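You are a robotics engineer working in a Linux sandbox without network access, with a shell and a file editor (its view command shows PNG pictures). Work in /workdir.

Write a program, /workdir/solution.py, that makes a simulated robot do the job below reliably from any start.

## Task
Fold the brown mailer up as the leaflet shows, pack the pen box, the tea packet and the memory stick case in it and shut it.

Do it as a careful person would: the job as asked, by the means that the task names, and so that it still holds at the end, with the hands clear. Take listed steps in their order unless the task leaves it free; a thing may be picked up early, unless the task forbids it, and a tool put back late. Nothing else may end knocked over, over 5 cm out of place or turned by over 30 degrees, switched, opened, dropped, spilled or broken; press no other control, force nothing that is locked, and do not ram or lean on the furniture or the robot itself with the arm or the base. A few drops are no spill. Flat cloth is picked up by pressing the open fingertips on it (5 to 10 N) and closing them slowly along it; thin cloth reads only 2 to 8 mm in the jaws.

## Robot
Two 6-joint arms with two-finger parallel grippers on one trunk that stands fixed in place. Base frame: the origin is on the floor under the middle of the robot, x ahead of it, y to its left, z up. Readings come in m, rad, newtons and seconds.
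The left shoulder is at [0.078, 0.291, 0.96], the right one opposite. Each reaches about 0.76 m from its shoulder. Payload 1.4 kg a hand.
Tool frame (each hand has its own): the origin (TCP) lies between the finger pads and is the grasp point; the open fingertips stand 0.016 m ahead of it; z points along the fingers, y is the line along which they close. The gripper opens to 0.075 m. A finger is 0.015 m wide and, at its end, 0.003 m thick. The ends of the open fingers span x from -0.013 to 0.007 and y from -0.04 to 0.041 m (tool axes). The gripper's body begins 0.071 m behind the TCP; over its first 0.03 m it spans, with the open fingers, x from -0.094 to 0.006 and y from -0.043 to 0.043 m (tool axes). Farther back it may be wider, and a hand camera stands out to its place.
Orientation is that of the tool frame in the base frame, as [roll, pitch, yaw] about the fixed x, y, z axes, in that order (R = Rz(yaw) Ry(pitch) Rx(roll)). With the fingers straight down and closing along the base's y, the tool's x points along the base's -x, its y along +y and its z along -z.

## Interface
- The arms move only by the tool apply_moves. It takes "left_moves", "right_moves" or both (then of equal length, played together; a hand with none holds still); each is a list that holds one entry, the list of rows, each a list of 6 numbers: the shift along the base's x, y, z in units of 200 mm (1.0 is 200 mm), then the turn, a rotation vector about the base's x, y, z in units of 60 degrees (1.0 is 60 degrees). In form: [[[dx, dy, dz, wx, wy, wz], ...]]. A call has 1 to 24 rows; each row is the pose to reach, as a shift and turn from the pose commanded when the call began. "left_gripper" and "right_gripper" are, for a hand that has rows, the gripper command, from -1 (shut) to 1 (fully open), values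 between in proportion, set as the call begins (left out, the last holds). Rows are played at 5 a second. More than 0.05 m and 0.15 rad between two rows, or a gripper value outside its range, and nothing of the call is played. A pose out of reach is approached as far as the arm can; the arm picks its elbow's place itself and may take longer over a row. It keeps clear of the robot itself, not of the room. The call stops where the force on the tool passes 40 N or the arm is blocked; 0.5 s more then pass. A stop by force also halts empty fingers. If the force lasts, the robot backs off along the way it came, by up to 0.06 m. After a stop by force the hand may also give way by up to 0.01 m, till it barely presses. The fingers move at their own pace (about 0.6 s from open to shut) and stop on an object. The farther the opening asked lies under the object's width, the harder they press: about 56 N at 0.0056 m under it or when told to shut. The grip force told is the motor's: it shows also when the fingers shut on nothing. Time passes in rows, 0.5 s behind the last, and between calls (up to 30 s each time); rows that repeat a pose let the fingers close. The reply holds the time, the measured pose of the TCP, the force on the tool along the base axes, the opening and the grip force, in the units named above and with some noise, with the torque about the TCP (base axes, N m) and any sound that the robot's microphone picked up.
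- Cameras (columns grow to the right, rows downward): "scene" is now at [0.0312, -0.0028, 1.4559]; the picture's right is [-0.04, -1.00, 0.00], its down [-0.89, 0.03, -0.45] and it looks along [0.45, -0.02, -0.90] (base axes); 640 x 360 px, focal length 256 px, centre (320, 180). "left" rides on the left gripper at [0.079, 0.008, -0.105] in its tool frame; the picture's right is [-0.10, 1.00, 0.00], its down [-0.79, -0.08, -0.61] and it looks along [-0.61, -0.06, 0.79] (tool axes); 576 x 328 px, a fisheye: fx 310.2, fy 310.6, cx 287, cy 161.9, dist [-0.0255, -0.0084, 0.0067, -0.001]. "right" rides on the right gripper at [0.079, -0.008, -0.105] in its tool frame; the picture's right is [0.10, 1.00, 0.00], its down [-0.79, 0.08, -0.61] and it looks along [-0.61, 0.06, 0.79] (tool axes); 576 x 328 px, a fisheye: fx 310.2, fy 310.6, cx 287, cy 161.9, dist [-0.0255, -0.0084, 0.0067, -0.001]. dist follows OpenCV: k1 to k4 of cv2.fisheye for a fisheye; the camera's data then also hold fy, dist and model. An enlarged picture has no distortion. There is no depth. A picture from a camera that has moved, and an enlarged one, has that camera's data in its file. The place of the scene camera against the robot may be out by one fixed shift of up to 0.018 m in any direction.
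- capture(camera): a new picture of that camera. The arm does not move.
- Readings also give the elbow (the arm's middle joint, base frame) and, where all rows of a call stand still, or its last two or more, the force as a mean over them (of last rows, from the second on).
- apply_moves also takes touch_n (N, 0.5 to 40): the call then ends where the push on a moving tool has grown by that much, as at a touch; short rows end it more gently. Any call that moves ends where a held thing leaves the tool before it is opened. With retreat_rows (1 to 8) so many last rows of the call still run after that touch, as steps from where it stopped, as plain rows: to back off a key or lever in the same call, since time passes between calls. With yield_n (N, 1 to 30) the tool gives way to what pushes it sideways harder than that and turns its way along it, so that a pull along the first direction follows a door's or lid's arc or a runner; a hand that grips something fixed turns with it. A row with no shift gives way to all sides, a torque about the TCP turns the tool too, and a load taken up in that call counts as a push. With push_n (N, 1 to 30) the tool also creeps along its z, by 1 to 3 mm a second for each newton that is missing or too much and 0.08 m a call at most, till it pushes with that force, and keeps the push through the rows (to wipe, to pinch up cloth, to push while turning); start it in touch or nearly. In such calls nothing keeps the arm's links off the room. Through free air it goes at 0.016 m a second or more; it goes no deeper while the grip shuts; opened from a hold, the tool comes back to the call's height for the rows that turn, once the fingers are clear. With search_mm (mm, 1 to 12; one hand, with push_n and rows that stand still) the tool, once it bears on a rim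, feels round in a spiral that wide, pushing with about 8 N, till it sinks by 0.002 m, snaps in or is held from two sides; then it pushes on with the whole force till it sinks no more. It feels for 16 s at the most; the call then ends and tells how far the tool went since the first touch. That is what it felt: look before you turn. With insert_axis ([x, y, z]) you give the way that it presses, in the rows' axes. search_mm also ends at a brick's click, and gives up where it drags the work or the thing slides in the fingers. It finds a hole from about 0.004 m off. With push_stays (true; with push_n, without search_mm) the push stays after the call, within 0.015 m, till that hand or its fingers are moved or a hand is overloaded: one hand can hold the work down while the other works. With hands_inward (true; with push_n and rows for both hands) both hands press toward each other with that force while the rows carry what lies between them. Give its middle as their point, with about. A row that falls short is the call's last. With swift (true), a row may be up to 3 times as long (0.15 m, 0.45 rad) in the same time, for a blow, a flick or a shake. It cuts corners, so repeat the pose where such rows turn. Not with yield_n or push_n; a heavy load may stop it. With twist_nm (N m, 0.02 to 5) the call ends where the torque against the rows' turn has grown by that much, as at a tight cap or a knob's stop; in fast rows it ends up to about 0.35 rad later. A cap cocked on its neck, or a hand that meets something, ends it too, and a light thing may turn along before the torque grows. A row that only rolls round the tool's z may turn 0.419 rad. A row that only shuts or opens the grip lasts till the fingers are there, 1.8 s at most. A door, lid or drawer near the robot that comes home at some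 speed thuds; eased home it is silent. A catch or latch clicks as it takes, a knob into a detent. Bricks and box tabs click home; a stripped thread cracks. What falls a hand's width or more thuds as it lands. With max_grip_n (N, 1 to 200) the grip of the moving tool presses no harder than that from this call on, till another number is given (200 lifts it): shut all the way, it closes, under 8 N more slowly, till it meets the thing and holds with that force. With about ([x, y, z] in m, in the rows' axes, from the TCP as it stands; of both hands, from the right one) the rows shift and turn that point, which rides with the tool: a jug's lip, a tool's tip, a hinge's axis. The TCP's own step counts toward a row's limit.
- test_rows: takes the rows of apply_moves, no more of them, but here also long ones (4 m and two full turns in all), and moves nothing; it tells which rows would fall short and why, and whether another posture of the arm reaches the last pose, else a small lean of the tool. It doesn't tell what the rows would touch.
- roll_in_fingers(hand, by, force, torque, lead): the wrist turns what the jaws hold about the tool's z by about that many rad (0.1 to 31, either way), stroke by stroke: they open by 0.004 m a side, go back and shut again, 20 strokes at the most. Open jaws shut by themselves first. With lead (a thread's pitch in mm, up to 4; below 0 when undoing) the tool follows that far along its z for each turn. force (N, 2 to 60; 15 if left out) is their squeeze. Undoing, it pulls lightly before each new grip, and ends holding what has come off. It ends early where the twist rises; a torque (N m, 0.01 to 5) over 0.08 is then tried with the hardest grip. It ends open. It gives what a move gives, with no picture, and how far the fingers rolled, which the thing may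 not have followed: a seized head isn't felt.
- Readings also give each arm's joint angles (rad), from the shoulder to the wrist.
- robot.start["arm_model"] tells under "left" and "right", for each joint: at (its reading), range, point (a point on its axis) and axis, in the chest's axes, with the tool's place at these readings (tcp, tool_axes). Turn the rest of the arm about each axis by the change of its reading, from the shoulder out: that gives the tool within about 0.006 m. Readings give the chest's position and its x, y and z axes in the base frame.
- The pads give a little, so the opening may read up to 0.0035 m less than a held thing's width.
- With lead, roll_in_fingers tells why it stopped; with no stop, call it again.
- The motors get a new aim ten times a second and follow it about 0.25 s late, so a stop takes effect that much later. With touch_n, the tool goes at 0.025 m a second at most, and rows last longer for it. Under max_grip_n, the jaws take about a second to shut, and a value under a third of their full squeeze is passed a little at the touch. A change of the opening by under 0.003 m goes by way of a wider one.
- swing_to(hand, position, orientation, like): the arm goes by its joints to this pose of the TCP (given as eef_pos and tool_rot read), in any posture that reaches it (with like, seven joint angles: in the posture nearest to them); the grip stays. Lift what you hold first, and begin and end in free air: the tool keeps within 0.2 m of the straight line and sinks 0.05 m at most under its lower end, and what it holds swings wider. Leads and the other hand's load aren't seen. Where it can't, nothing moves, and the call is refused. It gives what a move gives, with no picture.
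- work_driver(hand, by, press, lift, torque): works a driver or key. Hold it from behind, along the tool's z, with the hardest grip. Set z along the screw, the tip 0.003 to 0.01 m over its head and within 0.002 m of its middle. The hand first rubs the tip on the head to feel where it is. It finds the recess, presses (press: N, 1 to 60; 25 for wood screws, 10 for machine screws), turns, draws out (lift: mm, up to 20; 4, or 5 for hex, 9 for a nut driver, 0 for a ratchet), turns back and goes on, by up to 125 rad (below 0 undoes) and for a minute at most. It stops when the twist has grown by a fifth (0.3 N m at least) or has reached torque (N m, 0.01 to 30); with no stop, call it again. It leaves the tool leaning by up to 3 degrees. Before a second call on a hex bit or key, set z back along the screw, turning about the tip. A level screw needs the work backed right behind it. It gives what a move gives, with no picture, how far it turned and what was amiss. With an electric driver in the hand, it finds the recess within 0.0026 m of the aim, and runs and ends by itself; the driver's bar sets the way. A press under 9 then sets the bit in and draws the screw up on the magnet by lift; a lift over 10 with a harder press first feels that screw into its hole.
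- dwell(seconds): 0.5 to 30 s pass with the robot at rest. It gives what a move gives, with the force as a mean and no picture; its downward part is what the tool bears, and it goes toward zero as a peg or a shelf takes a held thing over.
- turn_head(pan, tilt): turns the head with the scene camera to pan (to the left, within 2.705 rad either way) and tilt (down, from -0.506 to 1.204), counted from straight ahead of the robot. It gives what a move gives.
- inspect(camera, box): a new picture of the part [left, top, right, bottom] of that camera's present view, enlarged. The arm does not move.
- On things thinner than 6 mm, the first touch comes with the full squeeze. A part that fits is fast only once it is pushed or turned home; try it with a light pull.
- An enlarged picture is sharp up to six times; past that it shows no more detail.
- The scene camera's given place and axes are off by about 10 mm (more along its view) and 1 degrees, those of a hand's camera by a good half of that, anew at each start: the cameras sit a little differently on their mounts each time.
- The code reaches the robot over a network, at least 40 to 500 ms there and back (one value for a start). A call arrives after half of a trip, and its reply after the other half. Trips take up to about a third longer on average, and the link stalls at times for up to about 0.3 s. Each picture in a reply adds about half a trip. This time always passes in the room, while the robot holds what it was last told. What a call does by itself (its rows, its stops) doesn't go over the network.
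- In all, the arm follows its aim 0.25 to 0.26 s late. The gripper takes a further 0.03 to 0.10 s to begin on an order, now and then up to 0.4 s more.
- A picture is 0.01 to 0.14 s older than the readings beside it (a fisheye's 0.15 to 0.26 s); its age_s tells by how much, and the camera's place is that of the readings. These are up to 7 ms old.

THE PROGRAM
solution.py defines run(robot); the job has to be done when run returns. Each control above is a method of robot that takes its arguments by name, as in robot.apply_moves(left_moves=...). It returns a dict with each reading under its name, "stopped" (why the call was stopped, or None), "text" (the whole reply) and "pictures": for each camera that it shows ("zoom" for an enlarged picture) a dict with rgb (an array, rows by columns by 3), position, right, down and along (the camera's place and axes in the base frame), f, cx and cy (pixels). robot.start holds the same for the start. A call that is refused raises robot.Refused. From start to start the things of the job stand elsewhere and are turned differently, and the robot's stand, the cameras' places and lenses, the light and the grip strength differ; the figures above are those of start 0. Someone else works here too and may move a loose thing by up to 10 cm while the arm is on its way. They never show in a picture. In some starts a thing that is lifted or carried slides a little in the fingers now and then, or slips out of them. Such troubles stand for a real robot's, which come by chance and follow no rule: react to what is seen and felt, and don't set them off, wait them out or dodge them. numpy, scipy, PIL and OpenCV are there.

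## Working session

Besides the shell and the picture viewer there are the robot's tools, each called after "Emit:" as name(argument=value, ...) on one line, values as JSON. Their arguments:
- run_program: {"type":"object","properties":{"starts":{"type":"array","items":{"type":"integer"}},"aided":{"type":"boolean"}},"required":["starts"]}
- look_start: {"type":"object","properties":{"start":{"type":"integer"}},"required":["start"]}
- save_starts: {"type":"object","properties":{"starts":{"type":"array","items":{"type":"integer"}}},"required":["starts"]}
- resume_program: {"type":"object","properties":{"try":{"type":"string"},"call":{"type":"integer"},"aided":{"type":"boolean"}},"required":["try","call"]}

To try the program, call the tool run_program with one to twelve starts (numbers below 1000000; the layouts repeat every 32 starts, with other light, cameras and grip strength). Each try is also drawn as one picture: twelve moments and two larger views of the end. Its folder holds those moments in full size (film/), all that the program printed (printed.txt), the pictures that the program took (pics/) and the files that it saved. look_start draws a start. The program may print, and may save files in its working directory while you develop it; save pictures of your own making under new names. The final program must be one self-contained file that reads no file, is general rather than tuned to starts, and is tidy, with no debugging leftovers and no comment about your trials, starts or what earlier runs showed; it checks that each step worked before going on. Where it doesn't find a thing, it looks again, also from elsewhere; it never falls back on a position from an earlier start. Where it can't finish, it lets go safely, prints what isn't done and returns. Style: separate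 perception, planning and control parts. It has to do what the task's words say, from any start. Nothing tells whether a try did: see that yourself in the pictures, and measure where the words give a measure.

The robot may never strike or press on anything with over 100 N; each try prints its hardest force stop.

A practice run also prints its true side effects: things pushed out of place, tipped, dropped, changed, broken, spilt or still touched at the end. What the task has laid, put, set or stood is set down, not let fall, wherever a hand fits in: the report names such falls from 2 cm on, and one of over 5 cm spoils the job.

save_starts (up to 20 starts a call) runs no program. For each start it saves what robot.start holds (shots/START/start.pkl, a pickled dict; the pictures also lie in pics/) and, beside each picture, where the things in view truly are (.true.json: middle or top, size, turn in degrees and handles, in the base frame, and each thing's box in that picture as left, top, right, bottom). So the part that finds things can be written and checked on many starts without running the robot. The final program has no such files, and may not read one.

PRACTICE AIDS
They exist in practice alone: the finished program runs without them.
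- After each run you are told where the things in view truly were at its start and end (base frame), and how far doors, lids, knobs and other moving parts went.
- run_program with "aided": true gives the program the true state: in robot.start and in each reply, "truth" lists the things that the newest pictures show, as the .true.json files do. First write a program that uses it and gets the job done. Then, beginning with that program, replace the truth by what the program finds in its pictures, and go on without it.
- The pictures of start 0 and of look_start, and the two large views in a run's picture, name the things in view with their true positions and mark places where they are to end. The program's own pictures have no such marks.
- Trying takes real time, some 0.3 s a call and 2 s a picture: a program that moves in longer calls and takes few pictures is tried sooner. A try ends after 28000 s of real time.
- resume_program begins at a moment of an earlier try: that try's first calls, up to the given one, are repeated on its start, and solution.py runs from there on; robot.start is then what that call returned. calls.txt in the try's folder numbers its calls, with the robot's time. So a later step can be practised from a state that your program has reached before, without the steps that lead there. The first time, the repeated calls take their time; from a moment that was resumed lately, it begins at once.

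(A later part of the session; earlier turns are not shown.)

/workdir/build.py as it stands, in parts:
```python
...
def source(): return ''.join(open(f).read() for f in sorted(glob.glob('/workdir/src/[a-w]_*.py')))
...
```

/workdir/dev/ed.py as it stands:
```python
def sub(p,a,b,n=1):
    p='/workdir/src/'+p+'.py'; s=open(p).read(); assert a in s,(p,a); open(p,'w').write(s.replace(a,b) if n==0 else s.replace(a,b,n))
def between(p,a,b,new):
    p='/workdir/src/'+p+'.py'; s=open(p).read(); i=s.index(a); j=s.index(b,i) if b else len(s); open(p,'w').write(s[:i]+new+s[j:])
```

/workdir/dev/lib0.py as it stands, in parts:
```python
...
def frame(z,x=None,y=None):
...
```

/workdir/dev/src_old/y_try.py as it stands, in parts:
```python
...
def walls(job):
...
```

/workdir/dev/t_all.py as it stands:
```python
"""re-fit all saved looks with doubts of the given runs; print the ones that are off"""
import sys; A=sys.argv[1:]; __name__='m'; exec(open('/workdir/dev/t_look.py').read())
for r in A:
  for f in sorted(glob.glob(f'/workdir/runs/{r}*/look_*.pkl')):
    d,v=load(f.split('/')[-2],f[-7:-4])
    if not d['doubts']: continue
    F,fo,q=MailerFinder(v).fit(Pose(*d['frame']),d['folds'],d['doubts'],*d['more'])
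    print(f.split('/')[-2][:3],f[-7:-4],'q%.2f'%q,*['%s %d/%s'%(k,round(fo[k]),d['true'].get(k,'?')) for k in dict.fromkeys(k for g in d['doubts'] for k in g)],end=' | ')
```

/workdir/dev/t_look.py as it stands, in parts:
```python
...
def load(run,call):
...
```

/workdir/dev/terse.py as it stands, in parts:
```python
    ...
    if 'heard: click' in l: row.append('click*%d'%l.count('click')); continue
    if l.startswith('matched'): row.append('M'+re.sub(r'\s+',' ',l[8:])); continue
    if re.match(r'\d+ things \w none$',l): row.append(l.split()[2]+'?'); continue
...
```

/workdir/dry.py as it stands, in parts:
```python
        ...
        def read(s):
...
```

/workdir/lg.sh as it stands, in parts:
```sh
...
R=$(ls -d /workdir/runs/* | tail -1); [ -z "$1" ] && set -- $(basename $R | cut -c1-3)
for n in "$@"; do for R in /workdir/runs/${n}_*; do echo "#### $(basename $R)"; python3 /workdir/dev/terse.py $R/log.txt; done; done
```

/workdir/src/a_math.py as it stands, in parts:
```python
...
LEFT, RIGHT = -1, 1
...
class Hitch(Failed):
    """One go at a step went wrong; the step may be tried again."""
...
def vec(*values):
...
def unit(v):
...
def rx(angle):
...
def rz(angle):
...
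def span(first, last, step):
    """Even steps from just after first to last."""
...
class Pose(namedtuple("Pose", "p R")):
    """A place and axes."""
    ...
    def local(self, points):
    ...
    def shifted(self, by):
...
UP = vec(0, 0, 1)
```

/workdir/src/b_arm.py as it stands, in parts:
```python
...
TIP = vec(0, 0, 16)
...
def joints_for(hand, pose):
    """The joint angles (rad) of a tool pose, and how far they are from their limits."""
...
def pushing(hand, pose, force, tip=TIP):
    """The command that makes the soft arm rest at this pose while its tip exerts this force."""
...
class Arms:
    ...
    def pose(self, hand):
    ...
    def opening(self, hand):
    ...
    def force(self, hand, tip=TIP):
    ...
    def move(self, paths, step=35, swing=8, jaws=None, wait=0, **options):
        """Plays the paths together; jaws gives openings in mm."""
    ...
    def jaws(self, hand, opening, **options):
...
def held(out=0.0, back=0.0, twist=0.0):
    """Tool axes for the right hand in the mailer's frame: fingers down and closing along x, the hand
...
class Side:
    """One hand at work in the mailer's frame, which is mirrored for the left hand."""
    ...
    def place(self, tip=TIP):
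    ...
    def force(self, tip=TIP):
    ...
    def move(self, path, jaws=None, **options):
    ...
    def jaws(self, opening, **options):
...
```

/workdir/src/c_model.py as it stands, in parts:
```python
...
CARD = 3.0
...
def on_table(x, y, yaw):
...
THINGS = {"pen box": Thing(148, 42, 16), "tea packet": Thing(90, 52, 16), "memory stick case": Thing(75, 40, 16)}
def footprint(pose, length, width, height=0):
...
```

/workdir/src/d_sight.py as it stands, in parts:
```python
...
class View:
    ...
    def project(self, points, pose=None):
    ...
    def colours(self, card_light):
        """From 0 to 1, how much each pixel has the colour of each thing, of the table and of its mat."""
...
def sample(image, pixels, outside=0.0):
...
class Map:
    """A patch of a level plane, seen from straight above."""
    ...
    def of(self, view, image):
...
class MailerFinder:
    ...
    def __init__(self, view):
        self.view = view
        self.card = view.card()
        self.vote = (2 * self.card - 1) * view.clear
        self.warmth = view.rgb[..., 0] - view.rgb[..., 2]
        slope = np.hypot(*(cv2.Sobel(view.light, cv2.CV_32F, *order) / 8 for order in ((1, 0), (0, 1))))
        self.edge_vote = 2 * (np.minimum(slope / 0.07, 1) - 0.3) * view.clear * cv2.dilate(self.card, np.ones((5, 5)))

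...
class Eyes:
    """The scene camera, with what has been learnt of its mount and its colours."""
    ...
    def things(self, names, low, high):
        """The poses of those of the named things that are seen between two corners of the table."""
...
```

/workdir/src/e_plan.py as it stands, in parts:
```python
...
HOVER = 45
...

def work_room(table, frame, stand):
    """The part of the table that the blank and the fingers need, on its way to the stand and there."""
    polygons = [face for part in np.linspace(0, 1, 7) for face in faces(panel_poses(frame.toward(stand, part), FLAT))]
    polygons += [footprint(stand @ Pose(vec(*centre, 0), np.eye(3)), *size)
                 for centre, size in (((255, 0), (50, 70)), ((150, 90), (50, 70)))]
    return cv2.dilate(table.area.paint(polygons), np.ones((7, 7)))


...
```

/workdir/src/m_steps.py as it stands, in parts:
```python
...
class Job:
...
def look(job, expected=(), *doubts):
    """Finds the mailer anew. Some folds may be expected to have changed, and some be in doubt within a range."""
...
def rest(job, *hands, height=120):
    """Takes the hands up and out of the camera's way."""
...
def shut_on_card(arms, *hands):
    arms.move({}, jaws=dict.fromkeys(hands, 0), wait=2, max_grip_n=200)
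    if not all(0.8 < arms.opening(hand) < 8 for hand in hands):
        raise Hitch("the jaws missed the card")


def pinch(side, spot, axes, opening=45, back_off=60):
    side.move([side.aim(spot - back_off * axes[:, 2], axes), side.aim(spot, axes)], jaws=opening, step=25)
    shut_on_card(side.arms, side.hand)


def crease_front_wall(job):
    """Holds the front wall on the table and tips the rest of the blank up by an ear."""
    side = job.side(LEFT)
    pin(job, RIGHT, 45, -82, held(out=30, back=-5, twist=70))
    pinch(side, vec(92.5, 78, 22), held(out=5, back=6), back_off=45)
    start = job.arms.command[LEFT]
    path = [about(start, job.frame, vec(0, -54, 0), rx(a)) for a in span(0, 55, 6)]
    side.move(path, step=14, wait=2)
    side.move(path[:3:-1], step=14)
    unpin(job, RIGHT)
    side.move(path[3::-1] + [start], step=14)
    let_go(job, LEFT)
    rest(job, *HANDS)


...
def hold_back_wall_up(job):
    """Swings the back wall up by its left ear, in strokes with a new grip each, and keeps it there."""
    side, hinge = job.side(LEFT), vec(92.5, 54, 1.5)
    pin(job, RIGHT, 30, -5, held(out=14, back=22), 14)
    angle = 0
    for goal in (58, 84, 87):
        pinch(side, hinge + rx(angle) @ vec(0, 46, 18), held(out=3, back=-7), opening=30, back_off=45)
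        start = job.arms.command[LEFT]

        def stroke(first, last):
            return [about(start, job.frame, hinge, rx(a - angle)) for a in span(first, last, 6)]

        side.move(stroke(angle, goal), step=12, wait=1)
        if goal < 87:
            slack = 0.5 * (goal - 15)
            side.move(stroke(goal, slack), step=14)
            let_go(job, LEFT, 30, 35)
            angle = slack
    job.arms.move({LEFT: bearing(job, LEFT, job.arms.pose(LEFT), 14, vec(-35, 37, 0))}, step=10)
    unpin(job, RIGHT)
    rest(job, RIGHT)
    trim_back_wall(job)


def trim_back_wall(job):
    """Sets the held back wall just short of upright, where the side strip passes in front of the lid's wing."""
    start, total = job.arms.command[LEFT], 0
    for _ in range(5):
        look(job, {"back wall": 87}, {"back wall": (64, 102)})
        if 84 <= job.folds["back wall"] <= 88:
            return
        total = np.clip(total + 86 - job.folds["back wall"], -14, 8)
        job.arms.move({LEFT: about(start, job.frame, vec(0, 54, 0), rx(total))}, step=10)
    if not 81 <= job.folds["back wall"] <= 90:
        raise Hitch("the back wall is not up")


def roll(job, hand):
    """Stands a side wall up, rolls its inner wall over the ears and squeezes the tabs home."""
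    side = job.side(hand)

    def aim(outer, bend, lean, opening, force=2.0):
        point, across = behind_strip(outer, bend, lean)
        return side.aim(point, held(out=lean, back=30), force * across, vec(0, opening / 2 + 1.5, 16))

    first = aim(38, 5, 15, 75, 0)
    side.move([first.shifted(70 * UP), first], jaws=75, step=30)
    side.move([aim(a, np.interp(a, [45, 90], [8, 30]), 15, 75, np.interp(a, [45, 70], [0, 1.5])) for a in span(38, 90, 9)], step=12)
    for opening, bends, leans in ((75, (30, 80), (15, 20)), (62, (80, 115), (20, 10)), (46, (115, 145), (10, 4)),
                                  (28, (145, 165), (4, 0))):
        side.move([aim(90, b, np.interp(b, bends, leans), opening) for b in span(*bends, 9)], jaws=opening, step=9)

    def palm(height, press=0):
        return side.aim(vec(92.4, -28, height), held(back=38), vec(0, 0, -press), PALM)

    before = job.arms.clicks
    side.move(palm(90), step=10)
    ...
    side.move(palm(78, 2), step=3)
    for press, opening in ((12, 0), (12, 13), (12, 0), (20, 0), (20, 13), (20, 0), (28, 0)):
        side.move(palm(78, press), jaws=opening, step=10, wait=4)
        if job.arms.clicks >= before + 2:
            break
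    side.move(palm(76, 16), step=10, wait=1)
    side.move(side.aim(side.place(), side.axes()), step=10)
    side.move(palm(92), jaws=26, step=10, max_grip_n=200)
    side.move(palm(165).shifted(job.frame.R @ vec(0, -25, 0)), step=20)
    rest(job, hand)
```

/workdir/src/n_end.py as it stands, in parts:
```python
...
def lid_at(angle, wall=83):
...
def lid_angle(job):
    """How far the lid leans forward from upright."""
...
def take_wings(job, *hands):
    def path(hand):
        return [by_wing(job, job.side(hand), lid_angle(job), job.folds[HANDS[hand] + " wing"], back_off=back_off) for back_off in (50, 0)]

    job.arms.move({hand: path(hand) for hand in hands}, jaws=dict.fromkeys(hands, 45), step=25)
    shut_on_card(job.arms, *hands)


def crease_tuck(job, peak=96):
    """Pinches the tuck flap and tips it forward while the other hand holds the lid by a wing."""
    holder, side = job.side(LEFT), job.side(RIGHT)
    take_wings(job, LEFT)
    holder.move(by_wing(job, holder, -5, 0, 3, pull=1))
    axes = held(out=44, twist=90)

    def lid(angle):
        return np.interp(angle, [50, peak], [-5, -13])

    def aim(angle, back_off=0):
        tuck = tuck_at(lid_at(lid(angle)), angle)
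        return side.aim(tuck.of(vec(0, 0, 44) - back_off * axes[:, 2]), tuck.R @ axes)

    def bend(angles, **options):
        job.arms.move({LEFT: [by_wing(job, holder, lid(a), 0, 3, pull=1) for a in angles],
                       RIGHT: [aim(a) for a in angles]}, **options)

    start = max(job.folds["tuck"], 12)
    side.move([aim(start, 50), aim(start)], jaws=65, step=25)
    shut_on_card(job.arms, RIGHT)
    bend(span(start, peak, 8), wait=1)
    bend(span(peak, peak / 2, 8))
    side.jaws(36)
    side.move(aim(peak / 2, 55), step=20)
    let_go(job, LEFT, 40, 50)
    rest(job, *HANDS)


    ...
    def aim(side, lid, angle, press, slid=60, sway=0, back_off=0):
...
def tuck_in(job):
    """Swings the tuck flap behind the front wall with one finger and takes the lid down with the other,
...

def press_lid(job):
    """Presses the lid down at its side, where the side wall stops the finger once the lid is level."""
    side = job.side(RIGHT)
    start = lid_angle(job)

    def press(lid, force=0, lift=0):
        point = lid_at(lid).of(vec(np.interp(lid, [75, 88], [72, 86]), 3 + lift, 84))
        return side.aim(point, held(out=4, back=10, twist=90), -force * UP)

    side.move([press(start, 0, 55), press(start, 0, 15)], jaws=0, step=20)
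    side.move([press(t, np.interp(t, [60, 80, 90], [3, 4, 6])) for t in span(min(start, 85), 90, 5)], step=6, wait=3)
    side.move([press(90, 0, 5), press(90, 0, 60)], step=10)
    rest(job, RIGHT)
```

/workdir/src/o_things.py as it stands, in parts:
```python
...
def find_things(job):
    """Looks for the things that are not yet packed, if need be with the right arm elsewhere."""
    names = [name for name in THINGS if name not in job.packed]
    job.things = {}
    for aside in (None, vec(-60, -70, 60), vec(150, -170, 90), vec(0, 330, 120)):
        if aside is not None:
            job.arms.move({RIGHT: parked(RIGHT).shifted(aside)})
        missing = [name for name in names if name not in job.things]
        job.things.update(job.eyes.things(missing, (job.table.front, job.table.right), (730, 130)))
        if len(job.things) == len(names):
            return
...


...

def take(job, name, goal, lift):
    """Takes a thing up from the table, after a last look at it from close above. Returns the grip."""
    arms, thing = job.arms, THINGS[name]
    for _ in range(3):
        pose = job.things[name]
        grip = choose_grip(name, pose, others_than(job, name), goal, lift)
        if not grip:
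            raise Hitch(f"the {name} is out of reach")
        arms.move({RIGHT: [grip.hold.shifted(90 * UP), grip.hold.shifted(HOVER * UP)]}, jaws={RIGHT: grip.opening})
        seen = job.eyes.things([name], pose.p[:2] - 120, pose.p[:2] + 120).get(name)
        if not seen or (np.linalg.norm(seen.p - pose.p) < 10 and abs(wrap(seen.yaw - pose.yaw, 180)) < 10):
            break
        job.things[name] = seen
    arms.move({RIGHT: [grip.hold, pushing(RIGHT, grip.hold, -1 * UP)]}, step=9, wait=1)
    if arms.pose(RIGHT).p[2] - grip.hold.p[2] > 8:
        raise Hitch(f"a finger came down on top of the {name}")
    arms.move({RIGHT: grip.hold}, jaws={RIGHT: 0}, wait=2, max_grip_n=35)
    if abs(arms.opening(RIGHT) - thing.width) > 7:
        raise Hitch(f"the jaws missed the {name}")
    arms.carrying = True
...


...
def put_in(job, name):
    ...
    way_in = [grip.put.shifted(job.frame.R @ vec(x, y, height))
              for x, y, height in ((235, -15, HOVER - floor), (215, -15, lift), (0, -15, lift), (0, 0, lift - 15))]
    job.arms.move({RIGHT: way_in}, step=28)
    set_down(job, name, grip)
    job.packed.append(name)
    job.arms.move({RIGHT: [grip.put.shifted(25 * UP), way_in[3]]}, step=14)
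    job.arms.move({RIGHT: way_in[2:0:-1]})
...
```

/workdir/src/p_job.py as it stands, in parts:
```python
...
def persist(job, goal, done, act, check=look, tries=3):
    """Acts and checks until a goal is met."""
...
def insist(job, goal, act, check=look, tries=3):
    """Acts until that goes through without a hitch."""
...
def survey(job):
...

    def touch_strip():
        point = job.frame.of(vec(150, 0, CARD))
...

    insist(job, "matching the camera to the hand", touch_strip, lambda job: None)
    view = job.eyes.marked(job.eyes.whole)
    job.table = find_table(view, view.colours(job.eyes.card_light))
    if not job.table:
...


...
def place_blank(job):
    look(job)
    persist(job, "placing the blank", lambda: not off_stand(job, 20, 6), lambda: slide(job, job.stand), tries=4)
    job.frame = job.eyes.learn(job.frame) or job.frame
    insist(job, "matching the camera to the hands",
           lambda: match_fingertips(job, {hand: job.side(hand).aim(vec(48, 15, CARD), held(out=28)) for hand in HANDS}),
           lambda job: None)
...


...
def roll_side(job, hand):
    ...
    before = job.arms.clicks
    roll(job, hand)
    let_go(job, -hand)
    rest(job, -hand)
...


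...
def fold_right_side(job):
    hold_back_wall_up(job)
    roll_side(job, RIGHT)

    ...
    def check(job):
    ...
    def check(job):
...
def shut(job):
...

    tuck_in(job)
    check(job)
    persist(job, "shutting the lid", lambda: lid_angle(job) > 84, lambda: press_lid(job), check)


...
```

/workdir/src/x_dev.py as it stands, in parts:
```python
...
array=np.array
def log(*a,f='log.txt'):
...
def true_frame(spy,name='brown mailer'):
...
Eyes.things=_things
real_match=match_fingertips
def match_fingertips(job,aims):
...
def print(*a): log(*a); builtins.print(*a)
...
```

View /workdir/v/a.png

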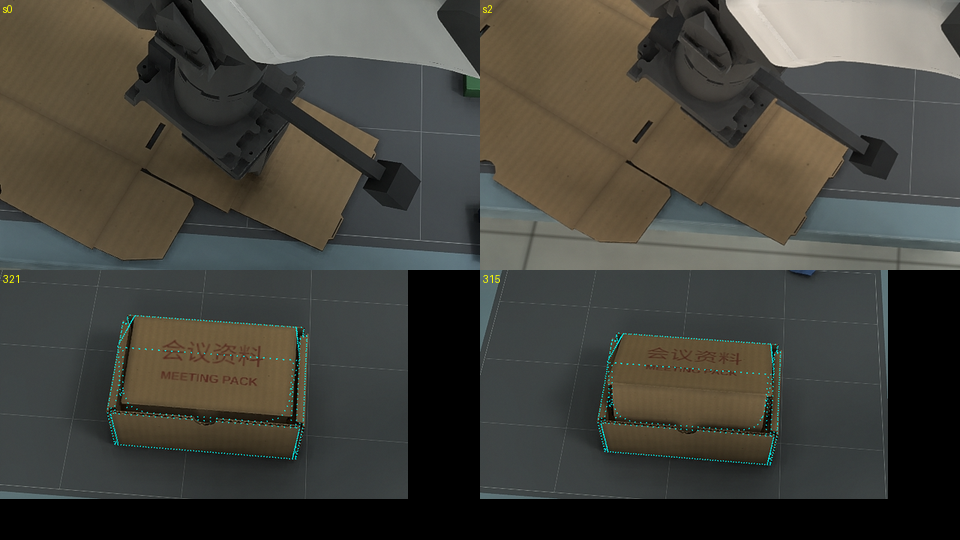

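```bash
cd /workdir && python3 - <<'E'
exec(open('dev/ed.py').read())
# print on the lid is no edge
sub('d_sight','''        self.edge_vote = 2 * (np.minimum(slope / 0.07, 1) - 0.3) * view.clear * cv2.dilate(self.card, np.ones((5, 5)))''',
'''        red, blue = view.tint[..., 0], view.tint[..., 1]
        printed = cv2.dilate(np.float32(red + 0.7 * blue > 0.17), np.ones((5, 5)))
        self.edge_vote = 2 * (np.minimum(slope / 0.07, 1) * (1 - printed) - 0.3) * view.clear * cv2.dilate(self.card, np.ones((5, 5)))''')
# first touch where the fingertip can be seen
between('p_job','    def touch_strip','    view = job.eyes.marked','''    insist(job, "matching the camera to the hand",
           lambda: match_fingertips(job, {RIGHT: touch_spots(job.frame)[job.attempt]}), lambda job: None)
''')
sub('e_plan','def work_room','''def touch_spots(frame):
    """Poses in which the right fingertips touch the flat blank in full view of the camera, the handiest first."""
    axes = rz(-90) @ held(out=30)
    points = frame.of([(x, y, CARD) for x, y in ((48, 15), (48, -60), (140, 0), (195, 0), (40, 90), (-10, -40))])
    return [Pose(point - axes @ TIP, axes) for point in sorted(points, key=lambda point: np.linalg.norm((point[:2] - (390, 0)) * (2, 1)))]


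def work_room''')
# pinch: arrive first, try again wider
between('m_steps','def pinch(','def crease_front_wall','''def pinch(side, spot, axes, opening=45, back_off=60):
    """Takes the card between the jaws; after a miss it tries once more, wider and deeper."""
    for wider, deeper in ((0, 0), (16, 6)):
        goal = spot + deeper * axes[:, 2]
        side.move([side.aim(spot - back_off * axes[:, 2], axes), side.aim(goal, axes)], jaws=opening + wider, step=25)
        if np.linalg.norm(side.place() - goal) < 12 and shut_on_card(side.arms, side.hand):
            return
        side.jaws(opening + wider)
    raise Hitch("the jaws missed the card")


''')
between('m_steps','    if not all(0.8 <','def pinch(','''    return all(0.8 < arms.opening(hand) < 8 for hand in hands)


''')
sub('n_end','    shut_on_card(job.arms, *hands)\n','    if not shut_on_card(job.arms, *hands):\n        raise Hitch("the jaws missed a wing")\n')
sub('n_end','    shut_on_card(job.arms, RIGHT)\n','    if not shut_on_card(job.arms, RIGHT):\n        raise Hitch("the jaws missed the tuck flap")\n')
sub('m_steps','''    angle = 0
    for goal in (58, 84, 87):
        pinch(side, hinge + rx(angle) @ vec(0, 46, 18), held(out=3, back=-7), opening=30, back_off=45)''','''    angle = job.folds["back wall"]
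    for goal, lean, reach in ((58, 3, 40), (84, -3, 44), (87, -7, 46)):
        pinch(side, hinge + rx(angle) @ vec(0, reach, 18), held(out=3, back=lean), opening=30, back_off=42)''')
# roll: back off where the strip catches
sub('m_steps','''    side.move([aim(a, np.interp(a, [45, 90], [8, 30]), 15, 75, np.interp(a, [45, 70], [0, 1.5])) for a in span(38, 90, 9)], step=12)
''','''    rise = [aim(a, np.interp(a, [45, 90], [8, 30]), 15, 75, np.interp(a, [45, 70], [0, 1.5])) for a in span(38, 90, 9)]
    side.move(rise, step=12)
    if np.linalg.norm(side.force()) > 7:
        side.move(rise[::-1] + [first.shifted(job.frame.R @ vec(30 * hand, 0, 0)), first.shifted(90 * UP)], step=20)
        rest(job, hand)
        return False
''')
sub('m_steps','''    side.move(palm(165).shifted(job.frame.R @ vec(0, -25, 0)), step=20)
    rest(job, hand)''','''    side.move(palm(165).shifted(job.frame.R @ vec(0, -25, 0)), step=20)
    rest(job, hand)
    return True''')
sub('m_steps','''    """Stands a side wall up, rolls its inner wall over the ears and squeezes the tabs home."""''','''    """Stands a side wall up, rolls its inner wall over the ears and squeezes the tabs home.
    Backs off and returns False if the wall catches on its way up."""''')
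sub('p_job','''    roll(job, hand)
''','''    for _ in range(3):
        if roll(job, hand):
            break
        if hand == RIGHT:
            trim_back_wall(job, 84)
        else:
            look(job)
''')
sub('m_steps','def trim_back_wall(job):','def trim_back_wall(job, goal=86):')
sub('m_steps','''        if 84 <= job.folds["back wall"] <= 88:''','''        if abs(job.folds["back wall"] - goal) <= 2:''')
sub('m_steps','total + 86 - job','total + goal - job')
sub('p_job','''    hold_back_wall_up(job)
''','''    insist(job, "raising the back wall", lambda: hold_back_wall_up(job), lambda job: look(job, {}, {"back wall": (0, 50)}))
''')
# lid: closed loop on the finger's height
between('n_end','def press_lid',None,'''def press_lid(job, level=88):
    """Presses the lid down till the fingertip is felt to be level with the walls."""
    side = job.side(RIGHT)
    axes = held(out=4, back=10, twist=90)

    def on_lid(lid, lift=0):
        return lid_at(lid).of(vec(15, 1.5 + lift, 84))

    side.move([side.aim(on_lid(60, 45), axes), side.aim(on_lid(60, 10), axes)], jaws=0, step=20)
    side.move([side.aim(on_lid(t), axes, -2 * UP) for t in span(60, level - 4, 6)], step=6, wait=2)
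    for _ in range(10):
        left = side.place()[2] - on_lid(level)[2]
        if left < 1 or side.force()[2] < -16:
            break
        side.move(job.arms.command[RIGHT].shifted(-min(left + 0.5, 8) * UP), step=4, wait=2)
    side.move([side.aim(on_lid(level, 5), axes), side.aim(on_lid(level, 60), axes)], step=10)
    rest(job, RIGHT)
''')
sub('p_job','''    tuck_in(job)
    check(job)
    persist(job, "shutting the lid", lambda: lid_angle(job) > 84, lambda: press_lid(job), check)''','''    tuck_in(job)
    check(job)
    job.folds["lid"] = min(job.folds["lid"], 80)
    persist(job, "shutting the lid", lambda: lid_angle(job) > 82, lambda: press_lid(job), check)''')
# things
between('o_things','    arms.move({RIGHT: [grip.hold, pushing(RIGHT','    arms.move({RIGHT: grip.hold}, jaws={RIGHT: 0}','''    grip = grip._replace(hold=straddle(job, grip.hold, name))
''')
sub('o_things','def take(job','''def straddle(job, hold, name):
    """Lowers the open fingers round a thing. Where one lands on top of it, they lift and shift to that side."""
    arms, across = job.arms, unit(hold.R[:, 1] * (1, 1, 0))
    way = None
    for shift in (0, 8, -8, 16, -16):
        trial = hold.shifted(shift * (way or 0) * across)
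        arms.move({RIGHT: [trial.shifted(22 * UP), trial, pushing(RIGHT, trial, -1 * UP)]}, step=9, wait=1)
        if arms.pose(RIGHT).p[2] - hold.p[2] < 7:
            return trial
        way = way or np.sign(arms.force(RIGHT) @ across)
        arms.move({RIGHT: trial.shifted(22 * UP)}, step=12)
    raise Hitch(f"a finger keeps coming down on top of the {name}")


def take(job''')
sub('o_things','''    job.arms.move({RIGHT: way_in}, step=28)
    set_down''','''    job.arms.move({RIGHT: way_in[:3]}, step=28)
    if THINGS[name].length > 120:
        off = job.eyes.off_middle(name, job.frame.shifted(job.frame.R @ vec(0, -15, floor + lift)))
        grip = grip._replace(put=grip.put.shifted(job.frame.R @ vec(-off, 0, 0)))
    job.arms.move({RIGHT: grip.put.shifted((lift - 15) * UP)}, step=15)
    set_down''')
sub('o_things','''in ((235, -15, HOVER - floor), (215, -15, lift), (0, -15, lift), (0, 0, lift - 15))]''','''in ((235, -15, HOVER - floor), (215, -15, lift), (0, -15, lift))]''')
sub('o_things','[grip.put.shifted(25 * UP), way_in[3]]','[grip.put.shifted(25 * UP), grip.put.shifted((lift - 15) * UP)]')
open('src/d_sight.py','a').write('''
    def off_middle(self, name, pose):
        """How far along its length a held thing is from this pose, by the strip of it that the hand leaves in view."""
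        thing = THINGS[name]
        view = self.view(footprint(pose, thing.length + 100, thing.width + 70))
        band = Map((-thing.length / 2 - 50, -thing.width / 2 - 30), (thing.length / 2 + 50, thing.width / 2 + 10), thing.height / 2, 1)
        colour = sample(view.colours(self.card_light)[name], view.project(pose.of(band.points))) > 0.5
        along = band.points[0, :, 0][cv2.morphologyEx(np.uint8(colour), cv2.MORPH_OPEN, np.ones((4, 4))).any(0)]
        return (along[0] + along[-1]) / 2 if len(along) and abs(np.ptp(along) - thing.length) < 14 else 0
''')
sub('p_job','''        look(job)
        find_things(job)

''','''        look(job)
        find_things(job)
        job.packed += [name for name, pose in job.things.items() if (np.abs(job.frame.local(pose.p)[:2]) < (80, 60)).all()]

''')
sub('o_things','''    job.things = {}
    for aside''','''    job.things = {}
    if not names:
        return
    for aside''')
sub('x_dev','real_match=','''real_off=Eyes.off_middle
def _off(self,name,pose):
    o=real_off(self,name,pose); spy=self.robot; log(spy.n,'offmid %.0f/%s'%(o,'%.0f'%true_frame(spy).local(true_frame(spy,name).p)[0] if name in spy.fresh else '?')); return o
Eyes.off_middle=_off
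real_match=''')
sub('../dev/terse',"    if l.startswith('matched')","    if 'offmid' in l: row.append('off'+l.split()[-1]); continue\n    if l.startswith('matched')") if 0 else None
s=open('dev/terse.py').read(); open('dev/terse.py','w').write(s.replace("    if l.startswith('matched')","    if 'offmid' in l: row.append('off'+l.split()[-1]); continue\n    if l.startswith('matched')"))
E
python3 dev/t_all.py 073_start3 | tr '|' '\n' | tail -8; python3 - <<'E'
import numpy as np,json,glob,sys
sys.path.insert(0,'/workdir'); import build; exec(build.source())
ms=[]
for f in sorted(glob.glob('/workdir/shots/*/pics/000_scene.true.json')):
    T=json.load(open(f)); T=T if isinstance(T,list) else T.get('things') or list(T.values())[0]
    m=[t for t in T if t['name']=='brown mailer'][0]; F=on_table(m['centre'][0]*1000,m['centre'][1]*1000,m['yaw'])
    P=touch_spots(F)[0]; ms.append((*P.of(TIP)[:2].round(),round(min(joints_for(RIGHT,P.shifted(h*UP))[1] for h in(0,100)),2)))
ms=np.array(ms); print(ms.min(0),ms.max(0))
for X in (385,402):
  S=Side(None,LEFT,on_table(X,40,-90)); h=vec(92.5,54,1.5)
  for ang,goal,lean,reach in((0,58,3,40),(21,84,-3,44),(34,87,-7,46)):
    A=held(out=3,back=lean); p=h+rx(ang)@vec(0,reach,18); print(X,ang,[round(float(joints_for(LEFT,S.aim(p-b*A[:,2],A))[1]),2) for b in(0,42)],end='; ')
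E
```

```text
 073 236 q0.99 left outer wall 89/89.7 back wall 82/? 
 073 291 q0.99 lid 2/? tuck 49/? 
 073 301 q0.97 lid 37/? tuck 51/48.7 left wing 88/87.3 right wing 95/87.3 
 073 315 q1.00 lid 62/? tuck 91/96.2 
 073 321 q1.00 lid 102/? tuck 85/? 
 073 327 q0.99 lid 61/? tuck 87/? 
 073 333 q0.99 lid 61/? tuck 87/? 
 [319.   -27.    -0.68] [450.   266.     1.05]
385 0 [0.57, 0.52]; 385 21 [0.36, 0.27]; 385 34 [0.25, 0.11]; 402 0 [0.41, 0.37]; 402 21 [0.2, 0.11]; 402 34 [0.09, -0.05]; 
```

```bash
cd /workdir && wc -l src/*.py && cat build.py && cat src/a_math.py src/b_arm.py
```

```text
  104 src/a_math.py
  176 src/b_arm.py
   69 src/c_model.py
  337 src/d_sight.py
   80 src/e_plan.py
  349 src/m_steps.py
  162 src/n_end.py
  153 src/o_things.py
  205 src/p_job.py
  107 src/x_dev.py
 1742 total
"""build.py 'a..b;expr' [run call] [-w f1,f2] : dev build;  build.py final"""
import sys,glob,base64,os
def source(): return ''.join(open(f).read() for f in sorted(glob.glob('/workdir/src/[a-w]_*.py')))
def dev(todo,state=b'',offline=False,watch=()):
    extra=''.join(open(f).read() for f in sorted(glob.glob('/workdir/src/[x-z]_*.py')))
    return source()+extra+f"\nTODO={todo!r}\nSTATE={base64.b64encode(state).decode()!r}\nOFFLINE={offline}\nWATCH={watch!r}\n"
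if __name__=='__main__':
    a=sys.argv[1:]; state=b''; watch=()
    if '-w' in a: watch=a[a.index('-w')+1].split(','); a=a[:a.index('-w')]
    if len(a)>1:
        d=glob.glob(f'/workdir/runs/{int(a[1]):03d}_*')[0]
        state=open(f'{d}/state_{int(a[2]):03d}.pkl','rb').read(); print('resume',os.path.basename(d),a[2])
    s=source() if a[0]=='final' else dev(a[0].split(';'),state,watch=watch); compile(s,'solution.py','exec'); open('/workdir/solution.py','w').write(s)
"""Folds the roll-end mailer, packs three things in it and shuts it.

Lengths are in mm and angles in degrees, except where the robot is spoken to.
The mailer's frame lies on the table under the middle of its base: x to the
robot's right, y toward the lid, z up.
"""
import math
import re
from collections import namedtuple
from itertools import product

import cv2
import numpy as np
from scipy.optimize import least_squares
from scipy.spatial.transform import Rotation

LEFT, RIGHT = -1, 1
HANDS = {LEFT: "left", RIGHT: "right"}


class Failed(Exception):
    """A step of the job could not be done."""


class Hitch(Failed):
    """One go at a step went wrong; the step may be tried again."""


# ---------------------------------------------------------------- geometry

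def vec(*values):
    return np.array(values, float)


def unit(v):
    return np.asarray(v, float) / np.linalg.norm(v)


def sin(angle):
    return np.sin(np.radians(angle))


def cos(angle):
    return np.cos(np.radians(angle))


def wrap(angle, period=360.0):
    return (angle + period / 2) % period - period / 2


def turn(rotation_vector):
    return Rotation.from_rotvec(np.radians(rotation_vector)).as_matrix()


def turn_of(matrix):
    return np.degrees(Rotation.from_matrix(matrix).as_rotvec())


def rx(angle):
    return turn([angle, 0, 0])


def ry(angle):
    return turn([0, angle, 0])


def rz(angle):
    return turn([0, 0, angle])


def span(first, last, step):
    """Even steps from just after first to last."""
    return np.linspace(first, last, int(math.ceil(abs(last - first) / step - 1e-9)) + 1)[1:]


class Pose(namedtuple("Pose", "p R")):
    """A place and axes."""

    def __matmul__(self, other):
        return Pose(self.p + self.R @ other.p, self.R @ other.R)

    def inverse(self):
        return Pose(-self.R.T @ self.p, self.R.T)

    def of(self, points):
        return np.asarray(points, float) @ self.R.T + self.p

    def local(self, points):
        return (np.asarray(points, float) - self.p) @ self.R

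    def shifted(self, by):
        return Pose(self.p + by, self.R)

    def toward(self, other, part):
        return Pose(self.p + (other.p - self.p) * part, turn(turn_of(other.R @ self.R.T) * part) @ self.R)

    @property
    def yaw(self):
        return math.degrees(math.atan2(self.R[1, 0], self.R[0, 0]))


SAME = Pose(np.zeros(3), np.eye(3))
UP = vec(0, 0, 1)


# ---------------------------------------------------------------- the arms

DOWN = np.diag([-1.0, 1.0, -1.0])
TIP = vec(0, 0, 16)
CORNER = vec(6, 0, 16)
PALM = vec(6, 0, -71)
JOINT_LOW = vec(-2.583, -1.536, 0.035, -1.536, 0.035, -2.059)
JOINT_HIGH = vec(3.019, 2.059, 3.054, 1.536, 3.107, 2.059)
JOINT_STIFFNESS = vec(72, 72, 72, 12, 12, 10) * 1000
WRIST_GAP = 145
UPPER_ARM, FOREARM, FOREARM_BEND = 264.0, math.hypot(245, 60), math.atan2(60, 245)


def joints_for(hand, pose):
    """The joint angles (rad) of a tool pose, and how far they are from their limits."""
    wrist = pose.of([-44, 0, -166.4]) - vec(60, -300 * hand, 960)
    heading = math.atan2(wrist[1], wrist[0])
    ahead = vec(math.cos(heading), math.sin(heading), 0)
    aside = vec(-ahead[1], ahead[0], 0)
    fingers = pose.R[:, 2]
    pitch = math.atan2(-fingers[2], fingers @ ahead)
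    out = wrist @ ahead - 20 - 74 * math.cos(pitch)
    height = wrist[2] + 74 * math.sin(pitch)
    spare = UPPER_ARM + FOREARM - math.hypot(out, height)
    reach = float(np.clip(math.hypot(out, height), 50, UPPER_ARM + FOREARM - 1))
    slope = math.atan2(height, out)
    upper = slope + math.acos((UPPER_ARM ** 2 + reach ** 2 - FOREARM ** 2) / (2 * UPPER_ARM * reach))
    fore = FOREARM_BEND - slope + math.acos((FOREARM ** 2 + reach ** 2 - UPPER_ARM ** 2) / (2 * FOREARM * reach))
    cross_axis = np.cross(aside, ahead * math.cos(pitch) - UP * math.sin(pitch))
    roll = math.atan2(np.cross(pose.R[:, 0], cross_axis) @ fingers, cross_axis @ pose.R[:, 0])
    q = vec(heading * hand, math.pi / 2 - upper, fore + upper, pitch - fore,
            math.pi / 2 + math.asin(np.clip(fingers @ aside, -1, 1)), -roll * hand)
    return q, min((q - JOINT_LOW).min(), (JOINT_HIGH - q).min(), spare / 100)


def arm_at(hand, q):
    """The joints' places and axes, and the tool's pose, at these joint angles."""
    y = -300 * hand
    places = [(60, y, 920), (80, y, 960), (80, y, 1224), (325, y, 1284), (325, y, 1210), (325, y, 1210)]
    axes = [(0, 0, hand), (0, 1, 0), (0, 1, 0), (0, 1, 0), (1, 0, 0), (0, 0, -hand)]
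    moved, joints = SAME, []
    for place, axis, angle in zip(places, axes, np.degrees(q) - [0, 0, 90, 90, 90, 0]):
        joints.append((moved.of(place), moved.R @ axis))
        swing = turn(vec(*axis) * angle)
        moved = moved @ Pose(place - swing @ place, swing)
    places, axes = map(np.array, zip(*joints))
    return places, axes, moved @ Pose(vec(281, y, 1043.6), DOWN)


def pushing(hand, pose, force, tip=TIP):
    """The command that makes the soft arm rest at this pose while its tip exerts this force."""
    q, _ = joints_for(hand, pose)
    places, axes, free = arm_at(hand, q)
    bent = arm_at(hand, q + np.cross(axes, free.of(tip) - places) @ force / JOINT_STIFFNESS)[2]
    return Pose(pose.p + bent.p - free.p, bent.R @ free.R.T @ pose.R)


def exerted(hand, command, reached, tip=TIP):
    """The force at the tip that keeps the soft arm this far from its command."""
    q, _ = joints_for(hand, reached)
    places, axes, tool = arm_at(hand, q)
    weight = vec(1, 1, 1, 3, 3, 3)
    levers = np.cross(axes, tool.of(tip) - places) * weight[:, None]
    torques = JOINT_STIFFNESS * (joints_for(hand, command)[0] - q) * weight
    return np.linalg.lstsq(levers, torques, rcond=None)[0]


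# ---------------------------------------------------------------- control

class Arms:
    """Moves the two hands along lists of poses and keeps the readings."""

    def __init__(self, robot):
        self.robot = robot
        self.reading = robot.start
        self.clicks = 0
        self.carrying = False
        self.offset = {hand: np.zeros(3) for hand in HANDS}
        self.command = {hand: self.pose(hand) for hand in HANDS}

    def pose(self, hand):
        name = HANDS[hand]
        return Pose(vec(*self.reading[name + "_eef_pos"]) * 1000 + self.offset[hand],
                    Rotation.from_euler("xyz", self.reading[name + "_tool_rot"]).as_matrix())

    def correct(self, hand, by):
        """Takes it that the hand is really this far from where it was thought to be."""
        self.offset[hand] = self.offset[hand] + by
        self.command[hand] = self.command[hand].shifted(by)

    def opening(self, hand):
        return self.reading[HANDS[hand] + "_gripper_width"] * 1000

    def force(self, hand, tip=TIP):
        return exerted(hand, self.command[hand], self.pose(hand), tip)

    def rows(self, paths, step, swing):
        rows = {hand: [] for hand in paths}
        now = {hand: self.command[hand] for hand in paths}
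        for k in range(max(map(len, paths.values()))):
            goal = {hand: path[min(k, len(path) - 1)] for hand, path in paths.items()}
            count = max(1, *(math.ceil(max(np.linalg.norm(goal[hand].p - now[hand].p) / step,
                                           np.linalg.norm(turn_of(goal[hand].R @ now[hand].R.T)) / swing))
                             for hand in paths))
            for hand in paths:
                rows[hand] += [now[hand].toward(goal[hand], i / count) for i in range(1, count + 1)]
            now = goal
        return rows

    def move(self, paths, step=35, swing=8, jaws=None, wait=0, **options):
        """Plays the paths together; jaws gives openings in mm."""
        jaws = jaws or {}
        paths = {hand: path if isinstance(path, list) else [path] for hand, path in paths.items()}
        paths.update({hand: [self.command[hand]] for hand in jaws if hand not in paths})
        rows = {hand: poses + poses[-1:] * wait for hand, poses in self.rows(paths, step, swing).items()}
        for hand, opening in jaws.items():
            options[HANDS[hand] + "_gripper"] = float(np.clip(opening / 37.5 - 1, -1, 1))
        while any(rows.values()):
            for hand, poses in rows.items():
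                start = self.command[hand]
                options[HANDS[hand] + "_moves"] = [[
                    [*((pose.p - start.p) / 200).tolist(), *(turn_of(pose.R @ start.R.T) / 60).tolist()]
                    for pose in poses[:24]]]
            self.reading = self.robot.apply_moves(**options)
            self.clicks += str(self.reading.get("heard", "")).count("click")
            stop = self.reading["stopped"]
            if stop or any("out of reach" in key for key in self.reading):
                self.command.update({hand: self.pose(hand) for hand in rows})
                if stop and (self.carrying or "left the tool" not in stop):
                    raise Hitch(stop)
                played = int(re.search(r"row (\d+)", stop).group(1)) if stop else 24
                rows = self.rows({hand: poses[played:] for hand, poses in rows.items()}, step, swing)
            else:
                self.command.update({hand: poses[:24][-1] for hand, poses in rows.items()})
                rows = {hand: poses[24:] for hand, poses in rows.items()}

    def jaws(self, hand, opening, **options):
        self.move({}, jaws={hand: opening}, wait=2, **options)


def held(out=0.0, back=0.0, twist=0.0):
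    """Tool axes for the right hand in the mailer's frame: fingers down and closing along x, the hand
    twisted about the vertical, then leaning back toward the robot and out toward +x."""
    return ry(out) @ rx(back) @ rz(twist) @ np.array([[0.0, -1, 0], [-1, 0, 0], [0, 0, -1]])


class Side:
    """One hand at work in the mailer's frame, which is mirrored for the left hand."""

    def __init__(self, arms, hand, frame):
        self.arms, self.hand, self.frame = arms, hand, frame
        self.mirror = vec(hand, 1, 1)

    def aim(self, point, axes, force=None, tip=TIP):
        """The command that puts the tool's point tip at this point, exerting this force."""
        tip = tip * vec(1, self.hand, 1)
        R = self.frame.R @ (self.mirror[:, None] * axes * vec(1, self.hand, 1))
        pose = Pose(self.frame.of(point * self.mirror) - R @ tip, R)
        return pose if force is None else pushing(self.hand, pose, self.frame.R @ (force * self.mirror), tip)

    def place(self, tip=TIP):
        return self.frame.local(self.arms.pose(self.hand).of(tip * vec(1, self.hand, 1))) * self.mirror

    def axes(self):
        return self.mirror[:, None] * (self.frame.R.T @ self.arms.pose(self.hand).R) * vec(1, self.hand, 1)

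    def force(self, tip=TIP):
        return self.arms.force(self.hand, tip * vec(1, self.hand, 1)) @ self.frame.R * self.mirror

    def move(self, path, jaws=None, **options):
        self.arms.move({self.hand: path}, jaws=None if jaws is None else {self.hand: jaws}, **options)

    def jaws(self, opening, **options):
        self.arms.jaws(self.hand, opening, **options)
```

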